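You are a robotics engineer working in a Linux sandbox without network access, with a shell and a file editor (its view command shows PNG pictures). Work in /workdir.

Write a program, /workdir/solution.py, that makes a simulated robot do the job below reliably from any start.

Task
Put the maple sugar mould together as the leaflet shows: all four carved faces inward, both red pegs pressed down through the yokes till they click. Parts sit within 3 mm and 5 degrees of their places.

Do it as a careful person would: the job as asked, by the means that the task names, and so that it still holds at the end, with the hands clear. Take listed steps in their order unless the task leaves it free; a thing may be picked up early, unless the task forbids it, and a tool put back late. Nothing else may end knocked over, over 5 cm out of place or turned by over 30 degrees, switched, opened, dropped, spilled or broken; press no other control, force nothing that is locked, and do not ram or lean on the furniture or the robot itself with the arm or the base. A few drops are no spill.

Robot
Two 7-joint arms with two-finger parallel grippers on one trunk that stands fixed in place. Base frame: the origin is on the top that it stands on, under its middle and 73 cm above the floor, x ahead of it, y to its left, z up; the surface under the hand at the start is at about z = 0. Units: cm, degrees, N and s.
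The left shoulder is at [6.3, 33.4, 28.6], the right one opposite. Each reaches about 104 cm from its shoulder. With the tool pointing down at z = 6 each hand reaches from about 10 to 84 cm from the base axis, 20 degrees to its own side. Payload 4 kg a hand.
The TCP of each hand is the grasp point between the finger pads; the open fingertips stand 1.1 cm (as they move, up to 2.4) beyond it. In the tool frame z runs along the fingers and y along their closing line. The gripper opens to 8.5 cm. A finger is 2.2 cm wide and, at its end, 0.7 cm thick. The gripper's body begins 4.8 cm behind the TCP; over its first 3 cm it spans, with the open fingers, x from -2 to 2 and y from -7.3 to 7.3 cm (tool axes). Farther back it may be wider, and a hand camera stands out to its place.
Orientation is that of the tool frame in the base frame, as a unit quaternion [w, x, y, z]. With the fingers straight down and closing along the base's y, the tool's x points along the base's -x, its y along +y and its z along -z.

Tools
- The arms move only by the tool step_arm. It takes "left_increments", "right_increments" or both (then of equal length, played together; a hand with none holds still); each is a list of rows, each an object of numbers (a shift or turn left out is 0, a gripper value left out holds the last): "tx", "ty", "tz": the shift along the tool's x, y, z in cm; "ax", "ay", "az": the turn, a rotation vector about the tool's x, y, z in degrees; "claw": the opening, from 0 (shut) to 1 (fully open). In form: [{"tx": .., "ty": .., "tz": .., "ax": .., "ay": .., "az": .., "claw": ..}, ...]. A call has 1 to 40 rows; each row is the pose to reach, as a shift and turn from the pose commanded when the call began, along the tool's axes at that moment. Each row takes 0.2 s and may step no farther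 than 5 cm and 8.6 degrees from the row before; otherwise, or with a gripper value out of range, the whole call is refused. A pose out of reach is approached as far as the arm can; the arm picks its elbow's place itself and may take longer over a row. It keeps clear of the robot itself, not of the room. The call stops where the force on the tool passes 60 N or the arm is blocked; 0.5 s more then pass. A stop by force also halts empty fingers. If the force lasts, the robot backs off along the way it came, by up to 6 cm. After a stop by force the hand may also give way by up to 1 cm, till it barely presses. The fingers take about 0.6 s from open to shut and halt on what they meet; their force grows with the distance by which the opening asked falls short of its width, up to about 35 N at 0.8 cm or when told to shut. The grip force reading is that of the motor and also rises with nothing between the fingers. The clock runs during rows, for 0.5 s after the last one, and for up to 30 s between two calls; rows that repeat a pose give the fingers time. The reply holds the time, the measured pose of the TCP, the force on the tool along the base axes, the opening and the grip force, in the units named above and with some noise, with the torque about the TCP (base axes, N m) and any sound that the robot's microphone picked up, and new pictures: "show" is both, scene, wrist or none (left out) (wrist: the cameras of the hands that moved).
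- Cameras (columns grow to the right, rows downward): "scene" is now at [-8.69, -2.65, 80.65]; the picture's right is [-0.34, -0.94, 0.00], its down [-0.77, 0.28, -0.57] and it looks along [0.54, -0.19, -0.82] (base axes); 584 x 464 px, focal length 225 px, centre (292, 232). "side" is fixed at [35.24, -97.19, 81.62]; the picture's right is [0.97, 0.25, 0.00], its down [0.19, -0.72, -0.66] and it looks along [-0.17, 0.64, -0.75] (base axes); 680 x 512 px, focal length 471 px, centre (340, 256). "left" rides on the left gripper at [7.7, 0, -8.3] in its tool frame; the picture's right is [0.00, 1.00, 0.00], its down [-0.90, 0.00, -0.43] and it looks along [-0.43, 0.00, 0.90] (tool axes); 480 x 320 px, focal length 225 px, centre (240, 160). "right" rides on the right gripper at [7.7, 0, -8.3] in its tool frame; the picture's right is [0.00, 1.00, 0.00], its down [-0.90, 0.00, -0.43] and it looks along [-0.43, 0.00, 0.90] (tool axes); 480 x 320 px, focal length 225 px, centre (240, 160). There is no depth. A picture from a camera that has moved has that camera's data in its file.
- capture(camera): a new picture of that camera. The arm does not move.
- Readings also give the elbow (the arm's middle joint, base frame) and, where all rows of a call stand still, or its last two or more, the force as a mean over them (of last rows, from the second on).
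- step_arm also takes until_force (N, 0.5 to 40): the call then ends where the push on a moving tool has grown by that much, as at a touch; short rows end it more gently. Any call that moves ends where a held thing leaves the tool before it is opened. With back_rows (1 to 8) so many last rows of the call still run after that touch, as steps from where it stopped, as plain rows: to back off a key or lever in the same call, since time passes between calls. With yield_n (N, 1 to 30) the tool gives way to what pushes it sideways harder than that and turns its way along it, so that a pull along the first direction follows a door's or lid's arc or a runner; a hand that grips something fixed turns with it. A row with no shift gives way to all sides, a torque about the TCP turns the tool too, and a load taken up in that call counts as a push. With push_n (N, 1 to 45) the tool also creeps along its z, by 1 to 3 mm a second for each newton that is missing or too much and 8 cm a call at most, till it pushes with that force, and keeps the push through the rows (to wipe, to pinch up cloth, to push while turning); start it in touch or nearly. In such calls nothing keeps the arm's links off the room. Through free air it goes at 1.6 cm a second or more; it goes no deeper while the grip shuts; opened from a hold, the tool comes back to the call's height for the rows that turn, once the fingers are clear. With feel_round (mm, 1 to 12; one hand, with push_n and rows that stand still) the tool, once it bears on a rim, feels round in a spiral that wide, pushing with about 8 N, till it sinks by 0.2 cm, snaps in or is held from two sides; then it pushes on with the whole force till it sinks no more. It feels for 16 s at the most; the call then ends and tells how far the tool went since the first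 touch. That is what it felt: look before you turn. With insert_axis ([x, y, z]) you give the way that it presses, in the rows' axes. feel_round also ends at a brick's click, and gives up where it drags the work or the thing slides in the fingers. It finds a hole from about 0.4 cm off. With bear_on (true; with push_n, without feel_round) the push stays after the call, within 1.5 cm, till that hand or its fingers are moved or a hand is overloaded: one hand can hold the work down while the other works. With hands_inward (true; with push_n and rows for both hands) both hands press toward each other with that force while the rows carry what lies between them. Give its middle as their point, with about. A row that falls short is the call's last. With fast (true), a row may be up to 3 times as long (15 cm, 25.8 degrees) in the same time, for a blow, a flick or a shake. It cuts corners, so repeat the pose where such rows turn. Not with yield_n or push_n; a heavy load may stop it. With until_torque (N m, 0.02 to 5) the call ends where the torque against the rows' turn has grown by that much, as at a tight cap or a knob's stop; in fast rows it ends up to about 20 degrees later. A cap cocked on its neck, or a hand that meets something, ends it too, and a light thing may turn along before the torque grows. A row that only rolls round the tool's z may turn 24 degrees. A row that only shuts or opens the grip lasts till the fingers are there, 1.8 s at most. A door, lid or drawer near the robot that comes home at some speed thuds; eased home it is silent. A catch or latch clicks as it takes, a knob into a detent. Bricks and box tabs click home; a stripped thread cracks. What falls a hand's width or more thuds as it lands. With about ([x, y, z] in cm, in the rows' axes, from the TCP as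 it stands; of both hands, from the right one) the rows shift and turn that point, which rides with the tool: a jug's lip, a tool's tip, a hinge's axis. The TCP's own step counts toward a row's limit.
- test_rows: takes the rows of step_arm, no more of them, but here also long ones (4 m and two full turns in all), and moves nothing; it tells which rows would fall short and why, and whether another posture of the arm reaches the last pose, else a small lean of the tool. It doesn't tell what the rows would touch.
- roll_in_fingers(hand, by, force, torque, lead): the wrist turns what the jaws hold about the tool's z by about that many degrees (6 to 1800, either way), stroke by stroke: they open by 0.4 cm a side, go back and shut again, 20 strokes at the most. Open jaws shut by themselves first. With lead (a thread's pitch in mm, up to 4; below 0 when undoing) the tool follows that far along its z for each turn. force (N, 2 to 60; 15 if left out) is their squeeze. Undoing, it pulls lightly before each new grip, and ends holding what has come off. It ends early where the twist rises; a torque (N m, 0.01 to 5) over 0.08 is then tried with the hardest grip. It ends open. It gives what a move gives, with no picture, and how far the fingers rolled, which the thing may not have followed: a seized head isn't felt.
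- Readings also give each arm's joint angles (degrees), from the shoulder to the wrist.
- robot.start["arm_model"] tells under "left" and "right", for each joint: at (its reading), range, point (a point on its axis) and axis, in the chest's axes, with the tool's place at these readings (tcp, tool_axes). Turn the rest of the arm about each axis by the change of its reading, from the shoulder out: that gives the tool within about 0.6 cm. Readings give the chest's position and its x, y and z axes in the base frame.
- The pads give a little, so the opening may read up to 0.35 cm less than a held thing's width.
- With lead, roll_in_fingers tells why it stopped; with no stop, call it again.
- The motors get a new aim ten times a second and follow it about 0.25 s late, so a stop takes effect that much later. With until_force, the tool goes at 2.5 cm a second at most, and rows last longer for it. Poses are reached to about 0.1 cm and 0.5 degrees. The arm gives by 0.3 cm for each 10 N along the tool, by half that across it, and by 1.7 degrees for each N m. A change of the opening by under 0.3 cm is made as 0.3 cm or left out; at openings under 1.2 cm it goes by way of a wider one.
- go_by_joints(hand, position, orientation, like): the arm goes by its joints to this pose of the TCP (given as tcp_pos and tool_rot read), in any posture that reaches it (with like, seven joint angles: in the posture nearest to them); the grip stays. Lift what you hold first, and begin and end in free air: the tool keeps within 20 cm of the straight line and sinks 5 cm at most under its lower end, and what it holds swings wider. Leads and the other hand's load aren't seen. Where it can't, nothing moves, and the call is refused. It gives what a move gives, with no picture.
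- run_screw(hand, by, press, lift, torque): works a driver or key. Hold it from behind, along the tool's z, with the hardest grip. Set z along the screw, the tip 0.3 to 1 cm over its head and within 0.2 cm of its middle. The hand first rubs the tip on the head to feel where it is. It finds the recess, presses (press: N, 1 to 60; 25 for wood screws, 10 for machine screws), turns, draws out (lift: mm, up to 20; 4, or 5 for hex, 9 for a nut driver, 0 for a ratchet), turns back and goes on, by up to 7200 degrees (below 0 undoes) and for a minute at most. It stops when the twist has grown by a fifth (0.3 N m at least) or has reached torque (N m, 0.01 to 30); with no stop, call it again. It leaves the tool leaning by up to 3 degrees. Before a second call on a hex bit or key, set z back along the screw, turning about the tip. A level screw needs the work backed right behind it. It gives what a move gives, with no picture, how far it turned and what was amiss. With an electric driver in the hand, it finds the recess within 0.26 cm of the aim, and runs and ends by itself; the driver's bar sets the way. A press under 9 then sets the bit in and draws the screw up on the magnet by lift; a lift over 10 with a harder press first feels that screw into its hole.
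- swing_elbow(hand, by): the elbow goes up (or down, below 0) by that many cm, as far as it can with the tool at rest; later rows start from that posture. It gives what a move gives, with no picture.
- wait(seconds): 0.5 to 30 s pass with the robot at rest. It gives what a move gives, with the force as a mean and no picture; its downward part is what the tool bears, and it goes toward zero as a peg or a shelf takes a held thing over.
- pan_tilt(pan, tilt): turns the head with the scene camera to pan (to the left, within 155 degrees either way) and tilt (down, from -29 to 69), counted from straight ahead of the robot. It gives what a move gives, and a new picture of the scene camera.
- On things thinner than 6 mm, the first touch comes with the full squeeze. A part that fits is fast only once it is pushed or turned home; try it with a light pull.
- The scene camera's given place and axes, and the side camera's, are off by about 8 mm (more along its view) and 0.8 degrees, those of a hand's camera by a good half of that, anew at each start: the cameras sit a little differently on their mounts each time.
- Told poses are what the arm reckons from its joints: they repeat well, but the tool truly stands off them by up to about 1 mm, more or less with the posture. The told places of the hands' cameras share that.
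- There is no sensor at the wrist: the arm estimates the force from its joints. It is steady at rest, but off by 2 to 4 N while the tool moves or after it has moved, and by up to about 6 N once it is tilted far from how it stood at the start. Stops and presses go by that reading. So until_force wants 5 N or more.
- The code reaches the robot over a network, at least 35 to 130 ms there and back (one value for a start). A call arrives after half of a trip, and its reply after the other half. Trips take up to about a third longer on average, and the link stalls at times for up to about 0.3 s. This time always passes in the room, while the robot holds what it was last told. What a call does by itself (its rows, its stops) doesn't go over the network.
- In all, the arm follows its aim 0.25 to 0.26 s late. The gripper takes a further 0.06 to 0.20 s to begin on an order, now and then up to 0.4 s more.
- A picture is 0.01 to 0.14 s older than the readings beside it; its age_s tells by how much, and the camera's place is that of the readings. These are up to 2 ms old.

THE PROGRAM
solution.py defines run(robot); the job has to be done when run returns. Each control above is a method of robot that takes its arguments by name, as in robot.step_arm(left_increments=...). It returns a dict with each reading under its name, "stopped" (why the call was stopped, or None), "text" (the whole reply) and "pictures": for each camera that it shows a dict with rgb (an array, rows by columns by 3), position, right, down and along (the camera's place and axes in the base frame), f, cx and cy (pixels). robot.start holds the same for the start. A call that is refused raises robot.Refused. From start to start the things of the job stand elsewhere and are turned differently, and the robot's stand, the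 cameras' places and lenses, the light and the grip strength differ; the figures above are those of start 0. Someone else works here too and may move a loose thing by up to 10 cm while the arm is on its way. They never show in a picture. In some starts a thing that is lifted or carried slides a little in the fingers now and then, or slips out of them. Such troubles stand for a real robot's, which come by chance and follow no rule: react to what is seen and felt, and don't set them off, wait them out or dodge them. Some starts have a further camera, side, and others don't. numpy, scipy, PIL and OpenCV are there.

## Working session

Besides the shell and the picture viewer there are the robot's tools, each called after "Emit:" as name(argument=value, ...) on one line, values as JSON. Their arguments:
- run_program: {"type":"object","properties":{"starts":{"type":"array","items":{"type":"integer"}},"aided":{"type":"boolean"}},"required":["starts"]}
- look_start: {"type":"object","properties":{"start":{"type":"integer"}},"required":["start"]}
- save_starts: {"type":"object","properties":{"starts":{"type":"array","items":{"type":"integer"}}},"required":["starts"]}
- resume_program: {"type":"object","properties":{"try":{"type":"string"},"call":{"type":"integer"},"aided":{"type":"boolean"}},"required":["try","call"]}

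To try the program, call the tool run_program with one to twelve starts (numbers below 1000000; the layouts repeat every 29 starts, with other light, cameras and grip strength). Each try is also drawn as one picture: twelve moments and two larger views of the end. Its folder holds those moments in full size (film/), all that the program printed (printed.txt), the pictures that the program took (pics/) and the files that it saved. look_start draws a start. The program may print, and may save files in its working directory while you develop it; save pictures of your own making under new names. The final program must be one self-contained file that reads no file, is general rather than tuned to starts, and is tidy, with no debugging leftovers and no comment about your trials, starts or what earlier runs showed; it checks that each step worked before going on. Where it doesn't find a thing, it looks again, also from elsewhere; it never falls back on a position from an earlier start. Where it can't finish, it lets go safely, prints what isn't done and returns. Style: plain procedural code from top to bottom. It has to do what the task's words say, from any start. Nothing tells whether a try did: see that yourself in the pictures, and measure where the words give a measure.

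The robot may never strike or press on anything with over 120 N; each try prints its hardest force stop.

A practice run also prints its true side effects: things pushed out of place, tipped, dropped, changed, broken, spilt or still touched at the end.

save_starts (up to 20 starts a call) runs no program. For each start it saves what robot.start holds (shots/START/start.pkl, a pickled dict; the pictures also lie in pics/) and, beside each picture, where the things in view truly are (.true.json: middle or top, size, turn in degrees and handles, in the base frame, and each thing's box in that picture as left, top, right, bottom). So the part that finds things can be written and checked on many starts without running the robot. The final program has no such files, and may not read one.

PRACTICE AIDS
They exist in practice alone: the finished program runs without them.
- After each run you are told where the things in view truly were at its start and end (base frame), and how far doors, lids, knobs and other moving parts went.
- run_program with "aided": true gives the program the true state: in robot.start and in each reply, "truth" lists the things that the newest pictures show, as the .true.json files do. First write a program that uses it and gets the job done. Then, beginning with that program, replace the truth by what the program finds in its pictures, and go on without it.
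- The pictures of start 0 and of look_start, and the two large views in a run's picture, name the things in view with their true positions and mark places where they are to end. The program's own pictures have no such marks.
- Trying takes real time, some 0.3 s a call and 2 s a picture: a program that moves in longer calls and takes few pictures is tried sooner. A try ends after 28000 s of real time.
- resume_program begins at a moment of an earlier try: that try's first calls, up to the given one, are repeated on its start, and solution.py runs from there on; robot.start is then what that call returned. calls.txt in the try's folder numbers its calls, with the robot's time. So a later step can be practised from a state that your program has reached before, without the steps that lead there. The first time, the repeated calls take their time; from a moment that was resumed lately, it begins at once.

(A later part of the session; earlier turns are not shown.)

```bash
cd /workdir && cat src/3_arm.py
```

```text
# ---------------------------------------------------------------- the arms' geometry

UPPER_ARM, FOREARM, WRIST_TO_TCP = 42.08, 31.44, 30.95
FULL_OPENING = 8.5
SWIVELS = np.arange(-70, 71, 10.0)


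def read_arm_models(start):
    origin, axes = np.array(start["chest position"], float), np.array(start["chest axes"], float)
    STATE["arm"] = {}
    for hand in HANDS:
        model = start["arm_model"][hand]
        points = np.array(model["point"]) @ axes + origin
        ways = unit(np.array(model["axis"]) @ axes)
        STATE["arm"][hand] = {
            "at": np.array(model["at"]), "range": np.array(model["range"]), "points": points, "axes": ways,
            "crosses": np.cross(np.eye(3), ways[:, None]), "tcp": np.array(model["tcp"]) @ axes + origin,
            "tool": Rotation.from_matrix((np.array(model["tool_axes"]) @ axes).T).as_matrix(),
            "shoulder": np.r_[points[0, :2], points[1, 2]]}


def forward(hand, postures):
    """Tool poses, joint places and joint axes for rows of joint angles."""
    arm = STATE["arm"][hand]
    angles = np.radians(np.atleast_2d(postures) - arm["at"])[:, :, None, None]
    count = len(angles)
    turn, shift = np.tile(np.eye(3), (count, 1, 1)), np.zeros((count, 3))
    places, axes = np.empty((count, 7, 3)), np.empty((count, 7, 3))
    turns = np.eye(3) + np.sin(angles) * arm["crosses"] + (1 - np.cos(angles)) * (arm["crosses"] @ arm["crosses"])
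    for j in range(7):
        places[:, j] = turn @ arm["points"][j] + shift
        axes[:, j] = turn @ arm["axes"][j]
        turn = turn @ turns[:, j]
        shift = places[:, j] - turn @ arm["points"][j]
    tools = np.tile(np.eye(4), (count, 1, 1))
    tools[:, :3, :3], tools[:, :3, 3] = turn @ arm["tool"], turn @ arm["tcp"] + shift
    return tools, places, axes


def follow(hand, postures, tool, rounds=4):
    """Moves the joints as little as they can to reach a tool pose; also tells which postures got there."""
    postures = np.atleast_2d(postures)
    for _ in range(rounds):
        tools, places, axes = forward(hand, postures)
        turn = Rotation.from_matrix(tool[:3, :3] @ tools[:, :3, :3].transpose(0, 2, 1)).as_rotvec()
        miss = np.c_[tool[:3, 3] - tools[:, :3, 3], 20 * turn]
        lever = np.concatenate([np.cross(axes, tools[:, None, :3, 3] - places), 20 * axes], 2)
        step = lever @ np.linalg.solve(lever.transpose(0, 2, 1) @ lever + 0.05 * np.eye(6), miss[..., None])
        postures = postures + np.degrees(step[..., 0])
    return postures, np.linalg.norm(miss, axis=1) < 0.1


def joint_room(hand, postures):
    """Degrees left to each joint's nearer end."""
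    ends = STATE["arm"][hand]["range"]
    return np.minimum(postures - ends[:, 0], ends[:, 1] - postures)


def within_range(hand, postures):
    return (joint_room(hand, postures) > [8, 8, 8, 3.5, 8, 4, 8]).all(axis=-1)


def postures_for(hand, tool):
    """Joint angles that reach a tool pose, for a fan of elbow places."""
    mirror = np.diag([1.0, 1.0 if hand == "left" else -1.0, 1.0])
    wrist = mirror @ (tool[:3, 3] - WRIST_TO_TCP * tool[:3, 2] - STATE["arm"][hand]["shoulder"])
    reach = np.linalg.norm(wrist)
    if not 24 < reach < UPPER_ARM + FOREARM - 1:
        return np.zeros((0, 7))
    line = wrist / reach
    along = (UPPER_ARM ** 2 - FOREARM ** 2 + reach ** 2) / (2 * reach)
    up = unit(np.array([0, 0, 1.0]) - line * line[2])
    swivel = np.radians(SWIVELS)[:, None]
    elbow = along * line + np.sqrt(UPPER_ARM ** 2 - along ** 2) * (
        np.cos(swivel) * up + np.sin(swivel) * np.cross(line, up))
    q1, q2 = np.arctan2(elbow[:, 1], elbow[:, 0]), np.arccos(elbow[:, 2] / UPPER_ARM)
    q1, q2 = np.r_[q1, q1 + np.pi], np.r_[q2, -q2]
    upper = Rotation.from_euler("ZY", np.c_[q1, q2])
    fore = upper.inv().apply(np.tile(unit(wrist - elbow), (2, 1)))
    q3, q4 = np.arctan2(fore[:, 1], fore[:, 0]), np.arccos(fore[:, 2])
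    rest = (upper * Rotation.from_euler("ZY", np.c_[q3, q4])).inv().as_matrix() \
        @ mirror @ tool[:3, :3] @ mirror @ np.diag([-1.0, -1.0, 1.0])
    q5, q6 = np.arctan2(rest[:, 1, 2], rest[:, 0, 2]), np.arccos(np.clip(rest[:, 2, 2], -1, 1))
    q7 = np.arctan2(rest[:, 2, 1], -rest[:, 2, 0])
    postures, reached = follow(hand, np.degrees(np.c_[-q1, q2, q3, q4, q5, q6, q7]), tool)
    postures = (postures + 180) % 360 - 180
    return postures[reached & within_range(hand, postures)]


def strain(hand, postures):
    """A cost that grows as a posture twists, stretches or nears the joints' ends."""
    near = np.maximum(0, [25, 20, 25, 9, 25, 14, 25] - joint_room(hand, postures))
    return (near ** 2 @ [0.2, 0.2, 0.2, 2, 0.2, 0.6, 0.2] + 0.3 * np.abs(postures[:, 2]) + 0.2 * np.abs(postures[:, 4])
            + np.maximum(0, np.abs(postures[:, 0]) - 100) + np.maximum(0, 40 - postures[:, 3])
            + np.maximum(0, 25 - postures[:, 5]))


def fingertip(opening):
    """How far the fingertips stand beyond the TCP."""
    return np.sqrt(5.7 ** 2 - (opening / 2 - 0.6) ** 2) - 3.3


def hand_balls(opening):
    """The gripper and wrist as balls (x, y, z, radius) in the tool frame."""
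    half, tip = opening / 2, fingertip(opening)
    finger = [grid((-1.1, 0, 1.1), (half, half + 0.7), [tip], [0]),
              grid((-1.1, 0, 1.1), (half, half + 1.3), tip - np.array([0.7, 1.6, 2.6, 3.6]), [0])]
    knuckle = [np.interp(opening, (0, 3.4, 8.5), way) for way in ((4.8, 5.6, 6.1), (-6.0, -6.8, -8.3))]
    for y, z in np.linspace((half + 1.8, tip - 4.9), knuckle, 4):
        finger.append(grid((-0.7, 0.7), [y], [z], [1.3]))
    finger = np.concatenate(finger)
    return np.concatenate([
        finger, finger * [1, -1, 1, 1], grid([0], (-2.2, 0, 2.2), (-6.8, -8.5), [2.1]),
        grid([0], [0], (-12, -15, -18, -21, -24), [4.0]), grid([0], [0], (-28, -31), [5.2]),
        grid([-4.0], [0], (-9.5, -11), [2.1]), [[8.3, 0, -9.7, 2.4], [5.5, 0, -11.3, 1.2]],
        grid([6.5], (-2.7, 0, 2.7), [-14.8], [2.1])])


def arm_balls(places):
    """Centres of balls along the upper arm and the forearm."""
    share = np.linspace(0, 1, 8)[1:, None]
    return np.concatenate([places[:, None, a] + share * (places[:, None, b] - places[:, None, a])
                           for a, b in ((1, 3), (3, 5))], 1)


# ---------------------------------------------------------------- keeping clear

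def rod(first, second, radius):
    """An obstacle is a pose, half sizes and a radius that rounds it about its z."""
    first, second = np.array(first, float), np.array(second, float)
    frame = pose((first + second) / 2)
    frame[:3, :3] = Rotation.align_vectors([second - first], [[0, 0, 1]])[0].as_matrix()
    return frame, np.array([0, 0, np.linalg.norm(second - first) / 2]), radius


def fixed_robot():
    """The mast with its foot, bracket and head, and the arms' columns."""
    found = [rod((0, 0, 0), (0, 0, 8), 5.0), (pose((-2.2, 0, 9)), np.array([7.0, 0.3, 2.0]), 2.8),
             rod((0, 0, 10), (-16, 0, 75), 2.2), rod((-13, 0, 68), (-13, 0, 92), 9.0)]
    for hand in HANDS:
        x, y, z = STATE["arm"][hand]["shoulder"]
        found += [rod((x, y, 0), (x, y, z - 8), 4.9), rod((x, y, z - 8), (x, y, z + 5), 6.3)]
    return found


def other_hand(hand):
    return HANDS[hand == "left"]


def robot_obstacles(hand, posture=None):
    """What of the robot this hand must keep clear of, with the other arm as it is now or in a given posture."""
    other = other_hand(hand)
    tools, places, _ = forward(other, joints(other) if posture is None else posture)
    elbow, wrist = places[0, 3], places[0, 5]
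    found = fixed_robot() + [rod(places[0, 1], elbow + 5 * unit(elbow - places[0, 1]), 6.5),
                             rod(elbow, wrist + 5 * unit(wrist - elbow), 6.5),
                             rod(*apply(tools[0], [(0, 0, -36), (0, 0, -17)]), 6.5),
                             rod(*apply(tools[0], [(2, 0, -17), (2, 0, 2.5)]), 9.5)]
    return [(frame, half + [0, 0, 0.5], radius + 0.5) for frame, half, radius in found]


def thing_obstacles(skip=()):
    found = []
    for thing in STATE["things"]:
        if not thing["hand"] and not any(thing is other for other in skip):
            found += [(thing["pose"] @ frame, half, radius) for frame, half, radius in SHAPES[thing["kind"]]["bulk"]]
    return found


def distance_to(obstacles, points):
    nearest = np.full(points.shape[:-1], 99.0)
    for frame, half, radius in obstacles:
        out = np.abs((points - frame[:3, 3]) @ frame[:3, :3]) - half
        flat = np.hypot(np.maximum(out[..., 0], 0), np.maximum(out[..., 1], 0)) \
            + np.minimum(np.maximum(out[..., 0], out[..., 1]), 0) - radius
        nearest = np.minimum(nearest, np.hypot(np.maximum(flat, 0), np.maximum(out[..., 2], 0))
                             + np.minimum(np.maximum(flat, out[..., 2]), 0))
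    return nearest


def tool_clearance(tools, balls, obstacles):
    """The least distance from balls that ride on the tool to the obstacles, for each tool pose."""
    tools = np.reshape(tools, (-1, 4, 4))
    points = balls[:, :3] @ tools[:, :3, :3].transpose(0, 2, 1) + tools[:, None, :3, 3]
    return (distance_to(obstacles, points) - balls[:, 3]).min(axis=1)


def surroundings():
    """The table, and the bounds that keep the arms off the walls ahead and to the left."""
    slab = np.array([200.0, 200.0, 50.0])
    return [(pose((0, 0, -50)), slab, 0), (pose((258, 0, 50)), slab, 0), (pose((0, 268, 50)), slab, 0)]


def all_obstacles(hand):
    return robot_obstacles(hand) + thing_obstacles() + surroundings()


def arm_clearance(hand, postures, balls, obstacles):
    """The least distance of the arm's links from the obstacles, and of the hand from its own upper arm."""
    tools, places, _ = forward(hand, postures)
    centres = arm_balls(places)
    links = (distance_to(obstacles, centres[:, 2:]) - 5.2).min(axis=1)
    low = balls[balls[:, 2] > -22]
    points = low[:, :3] @ tools[:, :3, :3].transpose(0, 2, 1) + tools[:, None, :3, 3]
    way = (places[:, 3] - places[:, 1])[:, None]
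    points = points - places[:, None, 1]
    share = np.clip((points * way).sum(axis=2, keepdims=True) / UPPER_ARM ** 2, 0, 1)
    own = (np.linalg.norm(points - share * way, axis=2) - low[:, 3] - 5.5).min(axis=1)
    return np.minimum(links, own)


def carried_balls(hand, opening=None):
    """The hand as it is now, with what it holds."""
    balls = hand_balls(width(hand) if opening is None else opening)
    for thing in STATE["things"]:
        if thing["hand"] == hand:
            balls = np.r_[balls, load_balls(thing["kind"], thing["held"])]
    return balls


def load_balls(kind, held):
    skin = apply(held, SHAPES[kind]["skin"])
    return np.c_[skin, np.zeros(len(skin))]


def clearance(hand, postures, balls, obstacles):
    return np.minimum(tool_clearance(forward(hand, postures)[0], balls, obstacles),
                      arm_clearance(hand, postures, balls, obstacles))


# ---------------------------------------------------------------- moving

def call(control, **arguments):
    """Runs one of the robot's controls and keeps its readings."""
    reply = getattr(STATE["robot"], control)(**arguments)
    if "left_tcp_pos" in reply:
        STATE["reading"] = reply
    return reply


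def joints(hand):
    return np.array(STATE["reading"][hand + "_joint angles"], float)


def width(hand):
    return STATE["reading"][hand + "_width"]


def force(hand):
    return np.array(STATE["reading"][hand + "_contact_force"], float)


def tool_pose(hand):
    frame = pose(STATE["reading"][hand + "_tcp_pos"])
    frame[:3, :3] = Rotation.from_quat(np.roll(STATE["reading"][hand + "_tool_rot"], -1)).as_matrix()
    return frame


def rows_through(hand, targets, stride=3.0, turn=6.0):
    """Rows that lead in straight lines through tool poses."""
    rows, origin = [], inverse(tool_pose(hand))
    last = np.eye(4)
    for target in targets:
        target = origin @ target
        change = twist(inverse(last) @ target)
        count = int(np.ceil(max(np.linalg.norm(change[:3]) / stride, np.linalg.norm(change[3:]) / turn, 1)))
        for share in np.arange(1, count + 1) / count:
            numbers = twist(last @ pose(change[:3] * share, change[3:] * share))
            rows.append(dict(zip(("tx", "ty", "tz", "ax", "ay", "az"), map(float, numbers))))
        last = target
    return rows


def step(hand, rows, **options):
    return call("step_arm", **{hand + "_increments": rows}, **options)


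def move(hand, *targets, stride=3.0, turn=6.0, **options):
    """Moves the tool in straight lines; tells whether it went all the way without a stop."""
    rows = rows_through(hand, targets, stride, turn)
    if len(rows) > 40:
        return move(hand, *targets, stride=min(stride * 1.3, 4.9), turn=min(turn * 1.3, 8.5), **options)
    reply = step(hand, rows, **options)
    return not reply["stopped"] and "out of reach" not in reply["text"]


def set_opening(hand, opening):
    step(hand, [{"claw": float(np.clip(opening / FULL_OPENING, 0, 1))}] * 2)


def joint_line(first, second):
    return np.linspace(first, second, int(np.abs(second - first).max() / 3) + 2)


def route(hand, goal):
    """Postures that lead to the goal along straight lines of the joints; empty if there is no way.

    Two trees of such lines grow from the start and from the goal till they meet.
    """
    balls, obstacles, ends = carried_balls(hand), all_obstacles(hand), np.array([joints(hand), goal])
    room = clearance(hand, ends, balls, obstacles)

    def advance(first, second):
        line = joint_line(first, second)
        needed = np.minimum(2.5, (room - 0.3 + 0.05 * np.abs(line[:, None] - ends).max(axis=2)).min(axis=1))
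        blocked = np.flatnonzero(clearance(hand, line, balls, obstacles) < needed)
        return (line[max(blocked[0] - 2, 0)], False) if len(blocked) else (second, True)

    if advance(*ends)[1]:
        return [goal]
    random = STATE["random"]
    aims = ends[0] + np.clip(random.normal(0.6, 0.7, (2500, 1)), 0, 1) * (goal - ends[0])
    aims += random.normal(size=(2500, 7)) * [30, 20, 20, 25, 20, 25, 40] * random.uniform(0.2, 1.2, (2500, 1))
    aims = aims[within_range(hand, aims) & (forward(hand, aims)[0][:, 2, 2] < -0.3)]
    trees = [[[end]] for end in ends]
    for number, aim in enumerate(aims[clearance(hand, aims, balls, obstacles) > 4][:500]):
        for tree in trees[::(-1) ** number]:
            branch = min(tree, key=lambda branch: np.linalg.norm(branch[-1] - aim))
            aim, arrived = advance(branch[-1], aim)
            tree.append(branch + [aim])
        if arrived:
            stops, kept = trees[0][-1] + trees[1][-1][-2::-1], [0]
            while kept[-1] < len(stops) - 1:
                kept.append(next(k for k in range(len(stops) - 1, 0, -1)
                                 if k == kept[-1] + 1 or advance(stops[kept[-1]], stops[k])[1]))
            return [stops[k] for k in kept[1:]]
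    return []


def go_by_joints(hand, posture, splits=2):
    """One straight line of the joints; if the robot refuses it, it is tried in halves."""
    tool = forward(hand, posture)[0][0]
    try:
        return not call("go_by_joints", hand=hand, position=tool[:3, 3].tolist(), like=posture.tolist(),
                        orientation=np.roll(Rotation.from_matrix(tool[:3, :3]).as_quat(), 1).tolist())["stopped"]
    except STATE["robot"].Refused:
        if not splits:
            return None
    return go_by_joints(hand, (joints(hand) + posture) / 2, splits - 1) and go_by_joints(hand, posture, splits - 1)


def travel(hand, goal):
    """Takes the arm to a posture. Gives True if it got there, False if it was stopped, None if there is no way."""
    arrived = None
    for stop in route(hand, goal):
        arrived = go_by_joints(hand, stop)
        if not arrived:
            break
    return arrived


def ranked_postures(hand, tool, margin=2.0):
    """Clear postures for a tool pose, the easiest first."""
    postures = postures_for(hand, tool)
    if len(postures):
        postures = postures[clearance(hand, postures, carried_balls(hand), all_obstacles(hand)) > margin]
    return postures[np.argsort(strain(hand, postures) + 0.08 * np.abs(postures - joints(hand)).sum(axis=1))]


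def go_to(hand, tool):
    return any(travel(hand, posture) for posture in ranked_postures(hand, tool)[:3])
```

```bash
cd /workdir && cat src/4_vision.py
```

```text
# ---------------------------------------------------------------- pictures

def camera_pose(picture):
    frame = pose(picture["position"])
    frame[:3, :3] = Rotation.from_matrix(np.c_[picture["right"], picture["down"], picture["along"]]).as_matrix()
    return frame


def eye(view):
    """The pose of a view's camera, with the corrections that the fits have found."""
    return view["told"] @ view["jitter"] @ STATE["askew"][view["hand"]]


def view_tool(view):
    return view["told"] @ view["jitter"] @ inverse(STATE["mount"][view["hand"]])


def project(view, points):
    """The pixels and the depths of points."""
    local = apply(inverse(eye(view)), points)
    depth = local[..., 2]
    return local[..., :2] / np.maximum(depth, 0.5)[..., None] * view["f"] + view["centre"], depth


def read_at(image, pixels):
    height, length = image.shape[:2]
    return image[np.clip(np.rint(pixels[..., 1]), 0, height - 1).astype(int),
                 np.clip(np.rint(pixels[..., 0]), 0, length - 1).astype(int)]


def robot_cover(view):
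    """For each pixel, the depth from which the robot or the picture's border hides things."""
    height, length = view["image"].shape[:2]
    balls = []
    for hand in HANDS:
        tools, places, _ = forward(hand, joints(hand))
        balls += [np.r_[centre, 6.0] for centre in arm_balls(places)[0, :-2 if hand == view["hand"] else None]]
        if hand != view["hand"]:
            own = hand_balls(width(hand))
            balls += list(np.c_[apply(tools[0], own[:, :3]), own[:, 3] + 0.5])
    for frame, half, radius in fixed_robot():
        spread = grid(*(np.linspace(-reach, reach, int(reach / 1.5) + 1) for reach in half))
        balls += [np.r_[centre, radius + 0.5] for centre in apply(frame, spread)]
    balls = np.array(balls)
    centres = apply(inverse(eye(view)), balls[:, :3])
    rays = (grid(np.arange(1.5, height, 4), np.arange(1.5, length, 4))[:, ::-1] - view["centre"]) / view["f"]
    rays = unit(np.c_[rays, np.ones(len(rays))])
    far = rays @ centres.T
    hits = (far > 0) & ((centres ** 2).sum(axis=1) - far ** 2 < balls[:, 3] ** 2)
    cover = np.where(hits, far * rays[:, 2:], 999).min(axis=1).astype(np.float32).reshape(-1, length // 4)
    cover = cv2.resize(cover, (length, height), interpolation=cv2.INTER_NEAREST)
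    half, tip = view["opening"] / 2, fingertip(view["opening"])
    knuckle = np.interp(view["opening"], (0, 3.4, 8.5), (4.8, 5.6, 6.1))
    pad = np.r_[grid((-1.1, 1.1), (half, half + 0.8), [tip]), grid((-1.1, 1.1), (half, half + 1.5), (tip - 0.6, tip - 4))]
    link = np.r_[grid((-1.4, 1.4), (half + 0.4, half + 2.6), [tip - 4]), grid((-2, 2), (0, knuckle + 2), [-6.5])]
    for part in (pad, link):
        for mirror in (1, -1):
            pixels = project(view, apply(view_tool(view), part * [1, mirror, 1]))[0]
            cv2.fillConvexPoly(cover, cv2.convexHull(np.rint(pixels).astype(np.int32)), 0)
    cover[[0, -1]], cover[:, [0, -1]] = 0, 0
    return cv2.erode(cover, np.ones((9, 9)))


def doubled_slopes(image):
    """The edges' strength and direction at each pixel, as a complex number of twice the gradient's angle."""
    slope = cv2.Sobel(image, -1, 1, 0, scale=0.125) + 1j * cv2.Sobel(image, -1, 0, 1, scale=0.125)
    return (slope ** 2).sum(axis=2)


def edge_field(image):
    """The doubled slopes as two layers, scaled so that each distinct edge counts about alike."""
    doubled = doubled_slopes(image)
    doubled = doubled / (cv2.dilate(np.abs(doubled).astype(np.float32), np.ones((3, 3))) + 30)
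    return np.dstack([doubled.real, doubled.imag]).astype(np.float32)


def colours_of(view):
    """How surely each pixel shows something more colourful than the grey table, and how surely something red."""
    smooth = cv2.GaussianBlur(view["image"], (0, 0), 0.8)
    hue = np.log(smooth + 8)
    hue -= hue.mean(axis=2, keepdims=True)
    pixels, depth = project(view, grid(np.arange(0, 45, 0.7), np.arange(-60, 45, 0.7), [0]))
    table = read_at(hue, pixels[read_at(view["cover"], pixels) > depth])
    table = table[np.argsort(np.linalg.norm(table, axis=1))[:len(table) * 2 // 3]]
    grey = np.median(table, axis=0) if len(table) else 0
    tint = (np.linalg.norm(hue - grey, axis=2) - 0.04) / 0.07
    red = np.minimum(*(((smooth / np.exp(grey)) @ mix - 8) / 16 for mix in ([1, -3, 2], [1, -1, 0])))
    return np.clip(tint, 0, 1), np.clip(red, 0, 1)


def make_view(hand, picture):
    image = cv2.GaussianBlur(picture["rgb"].astype(np.float32), (0, 0), 0.5)
    view = {"hand": hand, "told": camera_pose(picture), "jitter": np.eye(4), "image": image, "f": picture["f"],
            "centre": np.array([picture["cx"], picture["cy"]]) - 0.5, "opening": width(hand)}
    view["cover"] = robot_cover(view)
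    view["tint"], view["red"] = colours_of(view)
    return view


def look(hand):
    return make_view(hand, call("capture", camera=hand)["pictures"][hand])


def pose_in(view, thing):
    """Where a thing was when a picture was taken."""
    if not thing["hand"]:
        return thing["pose"]
    own = view if thing["hand"] == view["hand"] else view.get("partner")
    return (view_tool(own) if own else tool_pose(thing["hand"])) @ thing["held"]


def is_in_sight(view, points, things):
    """Tells which points neither the robot nor any of these things hides."""
    pixels, depth = project(view, points)
    seen = (depth > 2) & (read_at(view["cover"], pixels) > depth)
    origin = eye(view)[:3, 3]
    for thing in things:
        if not seen.any():
            break
        form, back = SHAPES[thing["kind"]], inverse(pose_in(view, thing))
        local, start = apply(back, points), apply(back, origin)
        miss = np.linalg.norm(np.cross([0, 0, form["size"][2] / 2] - start, unit(local - start)), axis=1)
        near = seen & (miss < np.linalg.norm(form["size"]) / 2)
        seen[near] = ~is_hidden(local[near], start, form["solids"])
    return seen


def outline(view, kind, frame):
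    """A shape's edge points, with the flanks of its round parts as this view has them."""
    form = SHAPES[kind]
    if not form["cones"]:
        return form["edges"]
    start, flanks = apply(inverse(frame), eye(view)[:3, 3]), []
    for low, high, low_radius, high_radius in form["cones"]:
        radius = low_radius + (high_radius - low_radius) * (start[2] - low) / (high - low)
        if radius < 0.95 * np.hypot(*start[:2]):
            for angle in np.arctan2(start[1], start[0]) + np.arccos(radius / np.hypot(*start[:2])) * np.array([1, -1]):
                out = np.array([np.cos(angle), np.sin(angle), 0])
                flanks.append((out * low_radius + [0, 0, low], out * high_radius + [0, 0, high]))
    if not flanks:
        return form["edges"]
    points, ways, numbers = along_edges(flanks, form["size"][0] / 10)
    return [np.concatenate(pair) for pair in zip(form["edges"], (points, ways, -1 - numbers))]


def edge_normals(view, points, ways):
    """The pixels of edge points, and the edges' normals in the picture."""
    pixels = project(view, points)[0]
    across = unit(project(view, points + 0.01 * ways)[0] - pixels)[..., ::-1] * [-1, 1]
    return pixels, across


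def clear_edges(view, thing):
    """A thing's edge points that the view shows with no other edge close beside them."""
    frame = pose_in(view, thing)
    points, ways, numbers = outline(view, thing["kind"], frame)
    others = [other for other in STATE["things"] if other is not thing and other["kind"] != "pitcher"]
    seen = is_in_sight(view, apply(frame, points), [thing] + others)
    points, ways, numbers = points[seen], ways[seen], numbers[seen]
    pixels, across = edge_normals(view, apply(frame, points), ways @ frame[:3, :3].T)
    first, second = cKDTree(pixels).query_pairs(5, output_type="ndarray").T
    apart = np.abs(((pixels[first] - pixels[second]) * across[first]).sum(axis=1))
    crowded = (np.abs((across[first] * across[second]).sum(axis=1)) > 0.95) & (apart > 0.3) & (apart < 2.5)
    trust = np.ones(len(points))
    trust[np.r_[first[crowded], second[crowded]]] = 0.1
    return points, ways, trust


def measure_edges(view, pixels, across, reach):
    """How far the picture's edges lie from the expected ones, in pixels, and how distinct they are."""
    steps = np.arange(-reach - 1, reach + 1.01, 0.5)
    spots = pixels[:, None] + steps[:, None] * across[:, None]
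    along = (across[:, ::-1] * [-1, 1])[:, None]
    profile = sum(cv2.remap(view["image"], (spots + shift * along).astype(np.float32), None, cv2.INTER_CUBIC)
                  for shift in (-1, 0, 1)) / 3
    slope = np.linalg.norm(profile[:, 2:] - profile[:, :-2], axis=2)
    peaks = (slope[:, 1:-1] >= slope[:, 2:]) & (slope[:, 1:-1] >= slope[:, :-2])
    merit = peaks * np.minimum(slope[:, 1:-1], 40) * np.exp(-(steps[2:-2] / reach) ** 2)
    best, rows = merit.argmax(axis=1), np.arange(len(pixels))
    before, peak, after = (slope[rows, best + k] for k in range(3))
    offset = steps[best + 2] + np.clip(0.25 * (before - after) / np.minimum(before - 2 * peak + after, -1e-6), -0.5, 0.5)
    return offset, (merit.max(axis=1) > 0) * np.clip((peak - 5) / 20, 0, 1)


# ---------------------------------------------------------------- fitting shapes to pictures

# How far a thing may be off in shift and turn when a fit begins.
STANDING, NUDGED = (2, 2, 0.005, 0.02, 0.02, 15), (0.3, 0.3, 0.005, 0.02, 0.02, 2)
SETTLED = (0.06, 0.06, 0.005, 0.02, 0.02, 0.6)
SEATED, ANYHOW = (0.05, 0.05, 0.01, 0.1, 0.1, 0.25), (0.7, 0.7, 0.7, 7, 7, 7)
FIRM, WATCHED = (0.04, 0.04, 0.04, 0.1, 0.2, 0.2), (0.1, 0.04, 0.1, 0.1, 0.6, 0.2)
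SLID = (1, 0.04, 1, 0.1, 10, 0.2)
JITTER = np.array([0.04, 0.04, 0.04, 0.05, 0.05, 0.05])
ASKEW = np.array([0.3, 0.3, 0.7, 0.4, 0.4, 0.4])


def fit(views, movers, reaches=(4, 3, 2, 1.5, 1.5), calibrate=False):
    """Moves things, and the cameras a little, till their edges lie on those of the pictures.

    movers holds pairs of a thing and how far it may be off in shift and turn: along the base's axes for a thing
    that stands, along the tool's for a held one. Each thing gets its "match", the share of its edges that were met,
    and the "count" of edge points in sight.
    """
    keys = ["held" if thing["hand"] else "pose" for thing, _ in movers]
    starts = [thing[key] for (thing, _), key in zip(movers, keys)]
    pivots = [np.eye(4) if key == "held" else pose(start[:3, 3]) for start, key in zip(starts, keys)]
    spread = np.concatenate([np.tile(ASKEW * (1 if calibrate else 1e-4), 2), np.tile(JITTER, len(views))]
                            + [sigma for _, sigma in movers])
    values = np.concatenate([twist(STATE["askew"][hand]) for hand in HANDS] + [twist(view["jitter"]) for view in views]
                            + [np.zeros(6 * len(movers))])
    expected = np.r_[values[:12] * (not calibrate), np.zeros(len(values) - 12)]
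    first_mover = 2 + len(views)
    for index, reach in enumerate(reaches):
        if index % 3 == 0:
            edges = [[clear_edges(view, thing) for thing, _ in movers] for view in views]
        matrix, pull = np.diag(spread ** -2.0), (expected - values) / spread ** 2
        tally = np.zeros((len(movers), 2))
        for (v, view), (m, (thing, _)) in itertools.product(enumerate(views), enumerate(movers)):
            points, ways, trust = edges[v][m]
            if len(points) < 8:
                continue
            frame, camera = pose_in(view, thing), eye(view)
            points = apply(frame, points)
            pixels, across = edge_normals(view, points, ways @ frame[:3, :3].T)
            offset, strength = measure_edges(view, pixels, across, reach)
            weight = trust * strength / (1 + (4 * offset / reach) ** 2)
            tally[m] += (trust * np.minimum(2 * strength, 1))[np.abs(offset) < 0.8].sum(), trust.sum()
            local = apply(inverse(camera), points)
            slope = np.c_[across, -(across * local[:, :2]).sum(axis=1) / local[:, 2]] * view["f"] / local[:, 2:]
            by_camera = -np.c_[slope, np.radians(np.cross(local, slope))]
            pivot = inverse(camera) @ frame @ inverse(thing[keys[m]]) @ pivots[m]
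            slope = slope @ pivot[:3, :3]
            by_thing = np.c_[slope, np.radians(np.cross(apply(inverse(pivot), local), slope))]
            jacobian = np.c_[by_camera, by_camera * (thing["hand"] != view["hand"]), by_thing]
            slots = (6 * np.array([HANDS.index(view["hand"]), 2 + v, first_mover + m])[:, None] + np.arange(6)).ravel()
            matrix[np.ix_(slots, slots)] += jacobian.T @ (jacobian * weight[:, None])
            pull[slots] += jacobian.T @ (weight * offset)
        values = values + np.linalg.solve(matrix, pull)
        changes = [pose(row[:3], row[3:]) for row in values.reshape(-1, 6)]
        if calibrate:
            STATE["askew"] = dict(zip(HANDS, changes))
        for view, change in zip(views, changes[2:]):
            view["jitter"] = change
        for m, (thing, _) in enumerate(movers):
            thing[keys[m]] = pivots[m] @ changes[first_mover + m] @ inverse(pivots[m]) @ starts[m]
            thing["match"], thing["count"] = tally[m, 0] / (tally[m, 1] + 5), tally[m, 1]


# ---------------------------------------------------------------- finding things

CELL = 0.25
TABLE, BACK_ROW = (-10, 64, -80, 68), (26, 72, -72, 80)


def plane_evidence(views, height, area):
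    """Edges and colour on a level plane, as the mean of the views that show each spot of an area."""
    x, y = np.meshgrid(np.arange(*area[:2], CELL), np.arange(*area[2:], CELL))
    spots = np.dstack([x, y, np.full(x.shape, height)]).astype(np.float32)
    total, count = np.zeros(spots.shape, np.float32), np.full(x.shape + (1,), 0.3 + len(views) / 20, np.float32)
    for view in views:
        pixels, depth = project(view, spots)
        seen = (read_at(view["cover"], pixels) > np.maximum(depth, 0))[..., None]
        smooth = cv2.GaussianBlur(view["image"], (0, 0), 0.4 * CELL * view["f"] / max(eye(view)[2, 3] - height, 8))
        flat = cv2.remap(smooth, pixels.astype(np.float32), None, cv2.INTER_LINEAR)
        total += seen * np.dstack([edge_field(flat), read_at(view["tint"], pixels)])
        count += seen
    return total / count


def likely_poses(views, kind, area, blur=0.2, tipped=None):
    """Poses of an upright or tipped shape on the table at which its level edges meet those of the views, best first."""
    form, rest = SHAPES[kind], resting(kind, tipped) if tipped else np.eye(4)
    points, ways, _ = form["edges"]
    hidden = sum(is_hidden(points, above, form["solids"]) for above in apply(inverse(rest), 15 * around(6) + [0, 0, 45]))
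    points, ways = apply(rest, points), ways @ rest[:3, :3].T
    level = (np.abs(ways[:, 2]) < 0.1) & (hidden <= (3 if kind == "leaflet" else 1))
    points, ways = points[level], ways[level]
    reach = np.hypot(points[:, 0], points[:, 1]).max()
    yaws = np.arange(0, 360, np.degrees((0.2 + blur) / min(reach, 12)))
    if not tipped:
        yaws = [0] if form["cones"] else yaws[np.abs(yaws - 270) < (25 if kind == "leaflet" else 90)]
    heights = np.round(points[:, 2] * 2.5)
    layers = [heights == height for height in np.unique(heights) if (heights == height).mean() > 0.1]
    planes = [cv2.GaussianBlur(plane_evidence(views, points[layer, 2].mean(), area), (0, 0), blur / CELL)
              for layer in layers]
    length, breadth = planes[0].shape[:2]
    size = [fft.next_fast_len(side + int(reach / CELL)) for side in (length, breadth)]
    spectra = [fft.fft2(plane[..., 0] + 1j * plane[..., 1], size) for plane in planes]
    best, best_yaw = -1.0, 0.0
    for yaw in yaws:
        turn, product = pose(turn=(0, 0, yaw)), 0
        for layer, spectrum in zip(layers, spectra):
            cells, template = np.rint(apply(turn, points[layer]) / CELL).astype(int), np.zeros(size, np.complex64)
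            np.add.at(template, (cells[:, 1], cells[:, 0]), -(apply(turn, ways[layer]) @ [1, 1j, 0]) ** 2)
            product = product + spectrum * fft.fft2(template).conj()
        score = fft.ifft2(product).real[:length, :breadth] / len(points)
        best, best_yaw = np.maximum(best, score), np.where(score > best, yaw, best_yaw)
    if kind not in ("pitcher", "leaflet"):
        best += planes[-1][..., 2] * 0.03 / (0.1 + blur)
    rows, columns = np.nonzero(best >= cv2.dilate(best, np.ones((5, 5))))
    order = np.argsort(-best[rows, columns])[:200]
    return [pose((area[0] + CELL * column, area[2] + CELL * row, 0), (0, 0, best_yaw[row, column])) @ rest
            for row, column in zip(rows[order], columns[order])]


def new_thing(kind, frame):
    """A thing stands at its pose, or is held by a hand; once it sits in the mould, it has a place."""
    return {"kind": kind, "pose": frame, "hand": None, "held": None, "match": 0.0, "count": 0, "place": None,
            "faced": kind not in CARVED, "clicked": False, "watched": False, "misses": 0}


def is_taken(kind, frame, things):
    """Tells whether a shape at this pose would stand in one of these things."""
    skin = apply(frame, SHAPES[kind]["skin"])
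    return any(is_inside(apply(inverse(thing["pose"]), skin), SHAPES[thing["kind"]]["solids"], -0.15).mean() > 0.1
               for thing in things if not thing["hand"])


def best_of(things, wanted):
    """The best fits that leave room for each other."""
    found = []
    for thing in sorted(things, key=lambda thing: -thing["match"] * thing["count"] / (thing["count"] + 60)):
        if not is_taken(thing["kind"], thing["pose"], found):
            found.append(thing)
    return found[:wanted]


def fitted(views, kind, frame, loose, reaches=(4, 3, 2, 1.5, 1.5)):
    """A new thing, fitted from a guess of its pose; a side is tried both ways round."""
    things = [new_thing(kind, frame @ pose(turn=(0, 0, yaw))) for yaw in (0, 180)[:1 + (kind == "side")]]
    for thing in things:
        fit([dict(view) for view in views], [(thing, loose)], reaches)
    return max(things, key=lambda thing: thing["match"])


def search(views, kind, area=TABLE, wanted=1, loose=STANDING, tipped=None):
    """Fits for further things of a kind that rest on an area of the table, the best first; the poor ones too."""
    tried = []
    for frame in likely_poses(views, kind, area, tipped=tipped):
        good = [thing for thing in tried if thing["match"] > 0.65]
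        if len(good) >= wanted or len(tried) >= wanted + 4:
            break
        if not is_taken(kind, frame, STATE["things"] + good):
            tried.append(fitted(views, kind, frame, loose))
    return best_of(tried, wanted)


def area_round(frame, reach):
    return frame[0, 3] - reach, frame[0, 3] + reach, frame[1, 3] - reach, frame[1, 3] + reach


def nearest_twin(frame, wanted):
    """Of a pose and the same turned end for end, the one that lies more like the wanted one."""
    return frame @ pose(turn=(0, 0, 180 * (frame[:3, 0] @ wanted[:3, 0] < 0)))


def calibrate(views):
    """Finds the base in each picture by itself, and from that how the cameras sit on their mounts."""
    for frame in likely_poses(views, "base", TABLE, 0.6)[:3]:
        base, useful = new_thing("base", frame), []
        for view in views:
            if len(clear_edges(view, base)[0]) > 200:
                own, = search([view], "base", area_round(frame, 15), loose=(2, 2, 1, 0.5, 0.5, 15))
                change = frame @ inverse(nearest_twin(own["pose"], frame))
                if own["match"] > 0.6 and gap(frame, nearest_twin(own["pose"], frame))[0] < 3.5:
                    useful.append(dict(view, jitter=inverse(view["told"]) @ change @ view["told"]))
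        if len(useful) >= 2:
            fit(useful, [(base, STANDING)], (3, 3, 3, 2, 2, 1.5), calibrate=True)
            if base["match"] > 0.6:
                return base
            STATE["askew"] = {hand: np.eye(4) for hand in HANDS}
    return None


FLIPS = Rotation.create_group("O").as_matrix()


def crisp_edges(image):
    """Like edge_field, but without the soft borders of shadows."""
    doubled = doubled_slopes(image)
    size = np.sqrt(np.abs(doubled)).astype(np.float32)
    ridge = np.maximum(size - 1.2 * cv2.GaussianBlur(size, (0, 0), 2.5), 0)
    doubled = doubled / (size ** 2 + 1e-6) * ridge / (cv2.dilate(ridge, np.ones((3, 3))) + 2)
    return np.dstack([doubled.real, doubled.imag])


def strange_marks(view):
    """The edges in a view that the known things don't explain, and how surely each pixel shows the bare table."""
    hidden, drawn = np.zeros((2, *view["cover"].shape), np.uint8)
    for thing in STATE["things"]:
        frame = pose_in(view, thing)
        for part, half, radius in SHAPES[thing["kind"]]["bulk"]:
            pixels, depth = project(view, apply(frame @ part, grid(*[(-1, 1)] * 3) * (half + [radius, radius, 0])))
            if depth.max() > 10:
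                cv2.fillConvexPoly(hidden, cv2.convexHull(np.rint(pixels[depth > 2]).astype(np.int32)), 1)
        for pixel in np.rint(project(view, apply(frame, clear_edges(view, thing)[0]))[0]).astype(int):
            cv2.circle(drawn, pixel, 2, 1, -1)
    marks = np.dstack([crisp_edges(view["image"]) * (drawn == 0)[..., None], np.where(hidden, 0, 1 - view["tint"]) - 0.1])
    return (marks * (view["cover"] > 998)[..., None]).astype(np.float32)


def pose_merits(views, maps, kind, turns, middles, supports):
    """How well a shape meets the strange marks of the views and rests on something, for many turns and places."""
    form = SHAPES[kind]
    points, ways, _ = (column[::len(column) // 40].astype(np.float32) for column in form["edges"])
    turns, middles = turns.transpose(0, 2, 1).astype(np.float32), middles[:, None].astype(np.float32)
    edges, ways = (points - np.float32([0, 0, form["size"][2] / 2])) @ turns + middles, ways @ turns
    inner = 0.85 * edges + 0.15 * middles
    merit = 0
    for view, marks in zip(views, maps):
        camera = eye(view).astype(np.float32)
        local, core = ((spots - camera[:3, 3]) @ camera[:3, :3] for spots in (edges, inner))
        flat, core = (spots[..., :2] / np.maximum(spots[..., 2:], 1) for spots in (local, core))
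        along = ways @ camera[:3, :3]
        along = (along[..., :2] - flat * along[..., 2:]).view(np.complex64)[..., 0]
        seen, bare = (cv2.remap(marks, (spots * view["f"] + view["centre"]).astype(np.float32), None, cv2.INTER_LINEAR)
                      for spots in (flat, core))
        along = along ** 2 / (np.abs(along) ** 2 + 0.02)
        merit = merit - (0.3 * bare[..., 2] + seen[..., 0] * along.real + seen[..., 1] * along.imag).mean(axis=1)
    room = distance_to(supports, edges)
    return merit / len(views) - np.maximum(-room - 0.7, 0).mean(axis=1) - 0.03 * np.maximum(room.min(axis=1) - 0.4, 0)


def search_tumbled(views, kind, point):
    """Fits for a part that lies anyhow near a point: many random poses climb, and the poorer ones drop out."""
    views = sorted((view for view in views if is_in_sight(view, point[None], [])[0]),
                   key=lambda view: np.linalg.norm(eye(view)[:3, 3] - point))[:12]
    marks, size = [strange_marks(view) for view in views], SHAPES[kind]["size"]
    supports = [each for each in thing_obstacles() if distance_to([each], point) < 25] + surroundings()[:1]
    spots = point * [1, 1, 0] + grid(np.arange(-17, 17, 0.7), np.arange(-17, 17, 0.7), np.arange(0.7, 13, 0.7))
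    bare = sum(read_at(each[..., 2], project(view, spots)[0]) for view, each in zip(views, marks)) / max(len(views), 1)
    room = distance_to(supports, spots)
    weights = np.maximum(0.02 - bare, 0) * (room > 0.3) * np.exp(-room / 3)
    if len(views) < 3 or not weights.any():
        return []
    random = STATE["random"]
    middles, turns = random.choice(spots, 12000, p=weights / weights.sum()), Rotation.random(12000, random).as_matrix()
    for blur, count in ((0.8, 4000), (0.6, 1500), (0.4, 600), (0.25, 250), (0.15, 100)):
        sigmas = [blur * view["f"] / np.linalg.norm(eye(view)[:3, 3] - point) for view in views]
        maps = [cv2.GaussianBlur(each, (0, 0), sigma) * np.float32([sigma, sigma, 1])
                for each, sigma in zip(marks, sigmas)]
        merits = pose_merits(views, maps, kind, turns, middles, supports)
        kept = np.argsort(-merits)[:count]
        turns, middles, merits = turns[kept], middles[kept], merits[kept]
        for _ in range(30):
            steps = random.normal(size=(count, 6)) * (random.random((count, 6)) < 0.5) * blur
            steps[:, :3] *= np.where(random.random((count, 1)) < 0.2, 1.5 / blur, 1)
            new_turns = turns @ Rotation.from_rotvec(steps[:, 3:] * 1.6 / size.max()).as_matrix()
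            new_middles = middles + (turns @ steps[:, :3, None])[..., 0]
            flipped = random.random(count) < 0.2
            new_turns[flipped] = new_turns[flipped] @ random.choice(FLIPS, flipped.sum())
            tried = pose_merits(views, maps, kind, new_turns, new_middles, supports)
            better = tried > merits
            turns[better], middles[better], merits[better] = new_turns[better], new_middles[better], tried[better]
    frames = []
    for index in np.argsort(-merits):
        frame = pose(middles[index], Rotation.from_matrix(turns[index]).as_rotvec(degrees=True))
        frame = frame @ pose((0, 0, -size[2] / 2))
        if all(farthest(kind, nearest_twin(frame, other), other) > 0.8 for other in frames):
            frames.append(frame)
    return [fitted(views, kind, frame, ANYHOW, (6, 5, 4, 3, 2, 1.5)) for frame in frames[:8]]


def red_heads(views):
    """Points at which many views show something small and red, the surest first."""
    spots = np.moveaxis(np.mgrid[TABLE[0]:TABLE[1]:0.6, TABLE[2]:TABLE[3]:0.6, 1:14:0.6], 0, 3).astype(np.float32)
    total, count = 0, 1.5
    for view in views:
        pixels, depth = project(view, spots)
        seen = read_at(view["cover"], pixels) > np.maximum(depth, 0)
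        total, count = total + seen * read_at(view["red"], pixels), count + seen
    share = ndimage.gaussian_filter(total / count, 0.8)
    score = share - 3 * ndimage.uniform_filter(share, (11, 11, 1))
    heads = []
    for cell in np.argwhere((score > 0.08) & (score == ndimage.maximum_filter(score, 5))):
        near = tuple(slice(max(0, index - 2), index + 3) for index in cell)
        middle = np.average(spots[near].reshape(-1, 3), axis=0, weights=share[near].ravel() ** 4)
        heads.append((score[tuple(cell)], middle))
    return [middle for _, middle in sorted(heads, key=lambda head: -head[0])]


def peg_pose(head, way):
    """The pose of a peg whose shaft points that way from the middle of its head; its y is level."""
    yaw, lean = np.degrees([np.arctan2(-way[1], -way[0]), np.arccos(np.clip(-way[2], -1, 1))])
    return pose(head, (0, 0, yaw)) @ pose(turn=(0, lean, 0)) @ pose((0, 0, -HEAD))


def fallen_peg(views, head):
    """The peg that has this head, going by where a thin stripe leads away from it."""
    ways = np.concatenate([around(72) * np.cos(rise) + [0, 0, np.sin(rise)] for rise in np.radians(range(-85, 90, 5))])
    ways = ways[head[2] + HEAD * ways[:, 2] > -0.3]
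    points, ways = head + ways[:, None] * np.arange(2, 8.1, 1.0)[:, None], ways[:, None]
    score = 0
    for view in views:
        beside = 0.7 * unit(np.cross(ways, points - eye(view)[:3, 3]))
        middle, left, right = (read_at(view["image"], project(view, points + k * beside)[0]) for k in (0, 1, -1))
        stripe = np.sqrt(np.clip(((middle - left) * (middle - right)).sum(axis=2), 0, 1600))
        pixels, depth = project(view, points)
        score = score + (stripe * read_at(view["tint"], pixels) * (read_at(view["cover"], pixels) > depth)).sum(axis=1)
    peg, = best_of([fitted(views, "peg", peg_pose(head, way), ANYHOW) for way in ways[np.argsort(-score)[:4], 0]], 1)
    peg["pose"] = peg_pose(apply(peg["pose"], (0, 0, HEAD)), -peg["pose"][:3, 2])
    return peg


CARVED = {"side": ([(-2.55, 3.4), (0, 3.4), (2.55, 3.4)], [(-3.8, 3.6), (-1.28, 3.6), (1.28, 3.6), (3.8, 3.6)]),
          "end": ([(-1, 4.1), (0, 3), (1, 4.1)], [(-2.5, 4.1), (-2, 2.2), (2, 2.2), (2.5, 4.1)])}


def carving_votes(views, thing):
    """Votes for the thing's -y face and its +y face: above 0 where dark carving shows, below where plain wood does."""
    dark, plain = CARVED[thing["kind"]]
    votes = []
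    for sign in (-1, 1):
        face = np.insert(dark + plain, 1, sign * SHAPES[thing["kind"]]["size"][1] / 2, axis=1)
        total, weights = 0.0, 0.02
        for view in views:
            points = apply(pose_in(view, thing), face)
            facing = sign * pose_in(view, thing)[:3, 1] @ unit(eye(view)[:3, 3] - points[1])
            if facing > 0.15 and is_in_sight(view, points, STATE["things"]).all():
                red = np.log(read_at(view["image"], project(view, points)[0])[:, 0] + 5)
                total += facing ** 2 * (red[3:].mean() - red[:3].mean() - 0.22)
                weights += facing ** 2
        votes.append(total / weights)
    return votes
```

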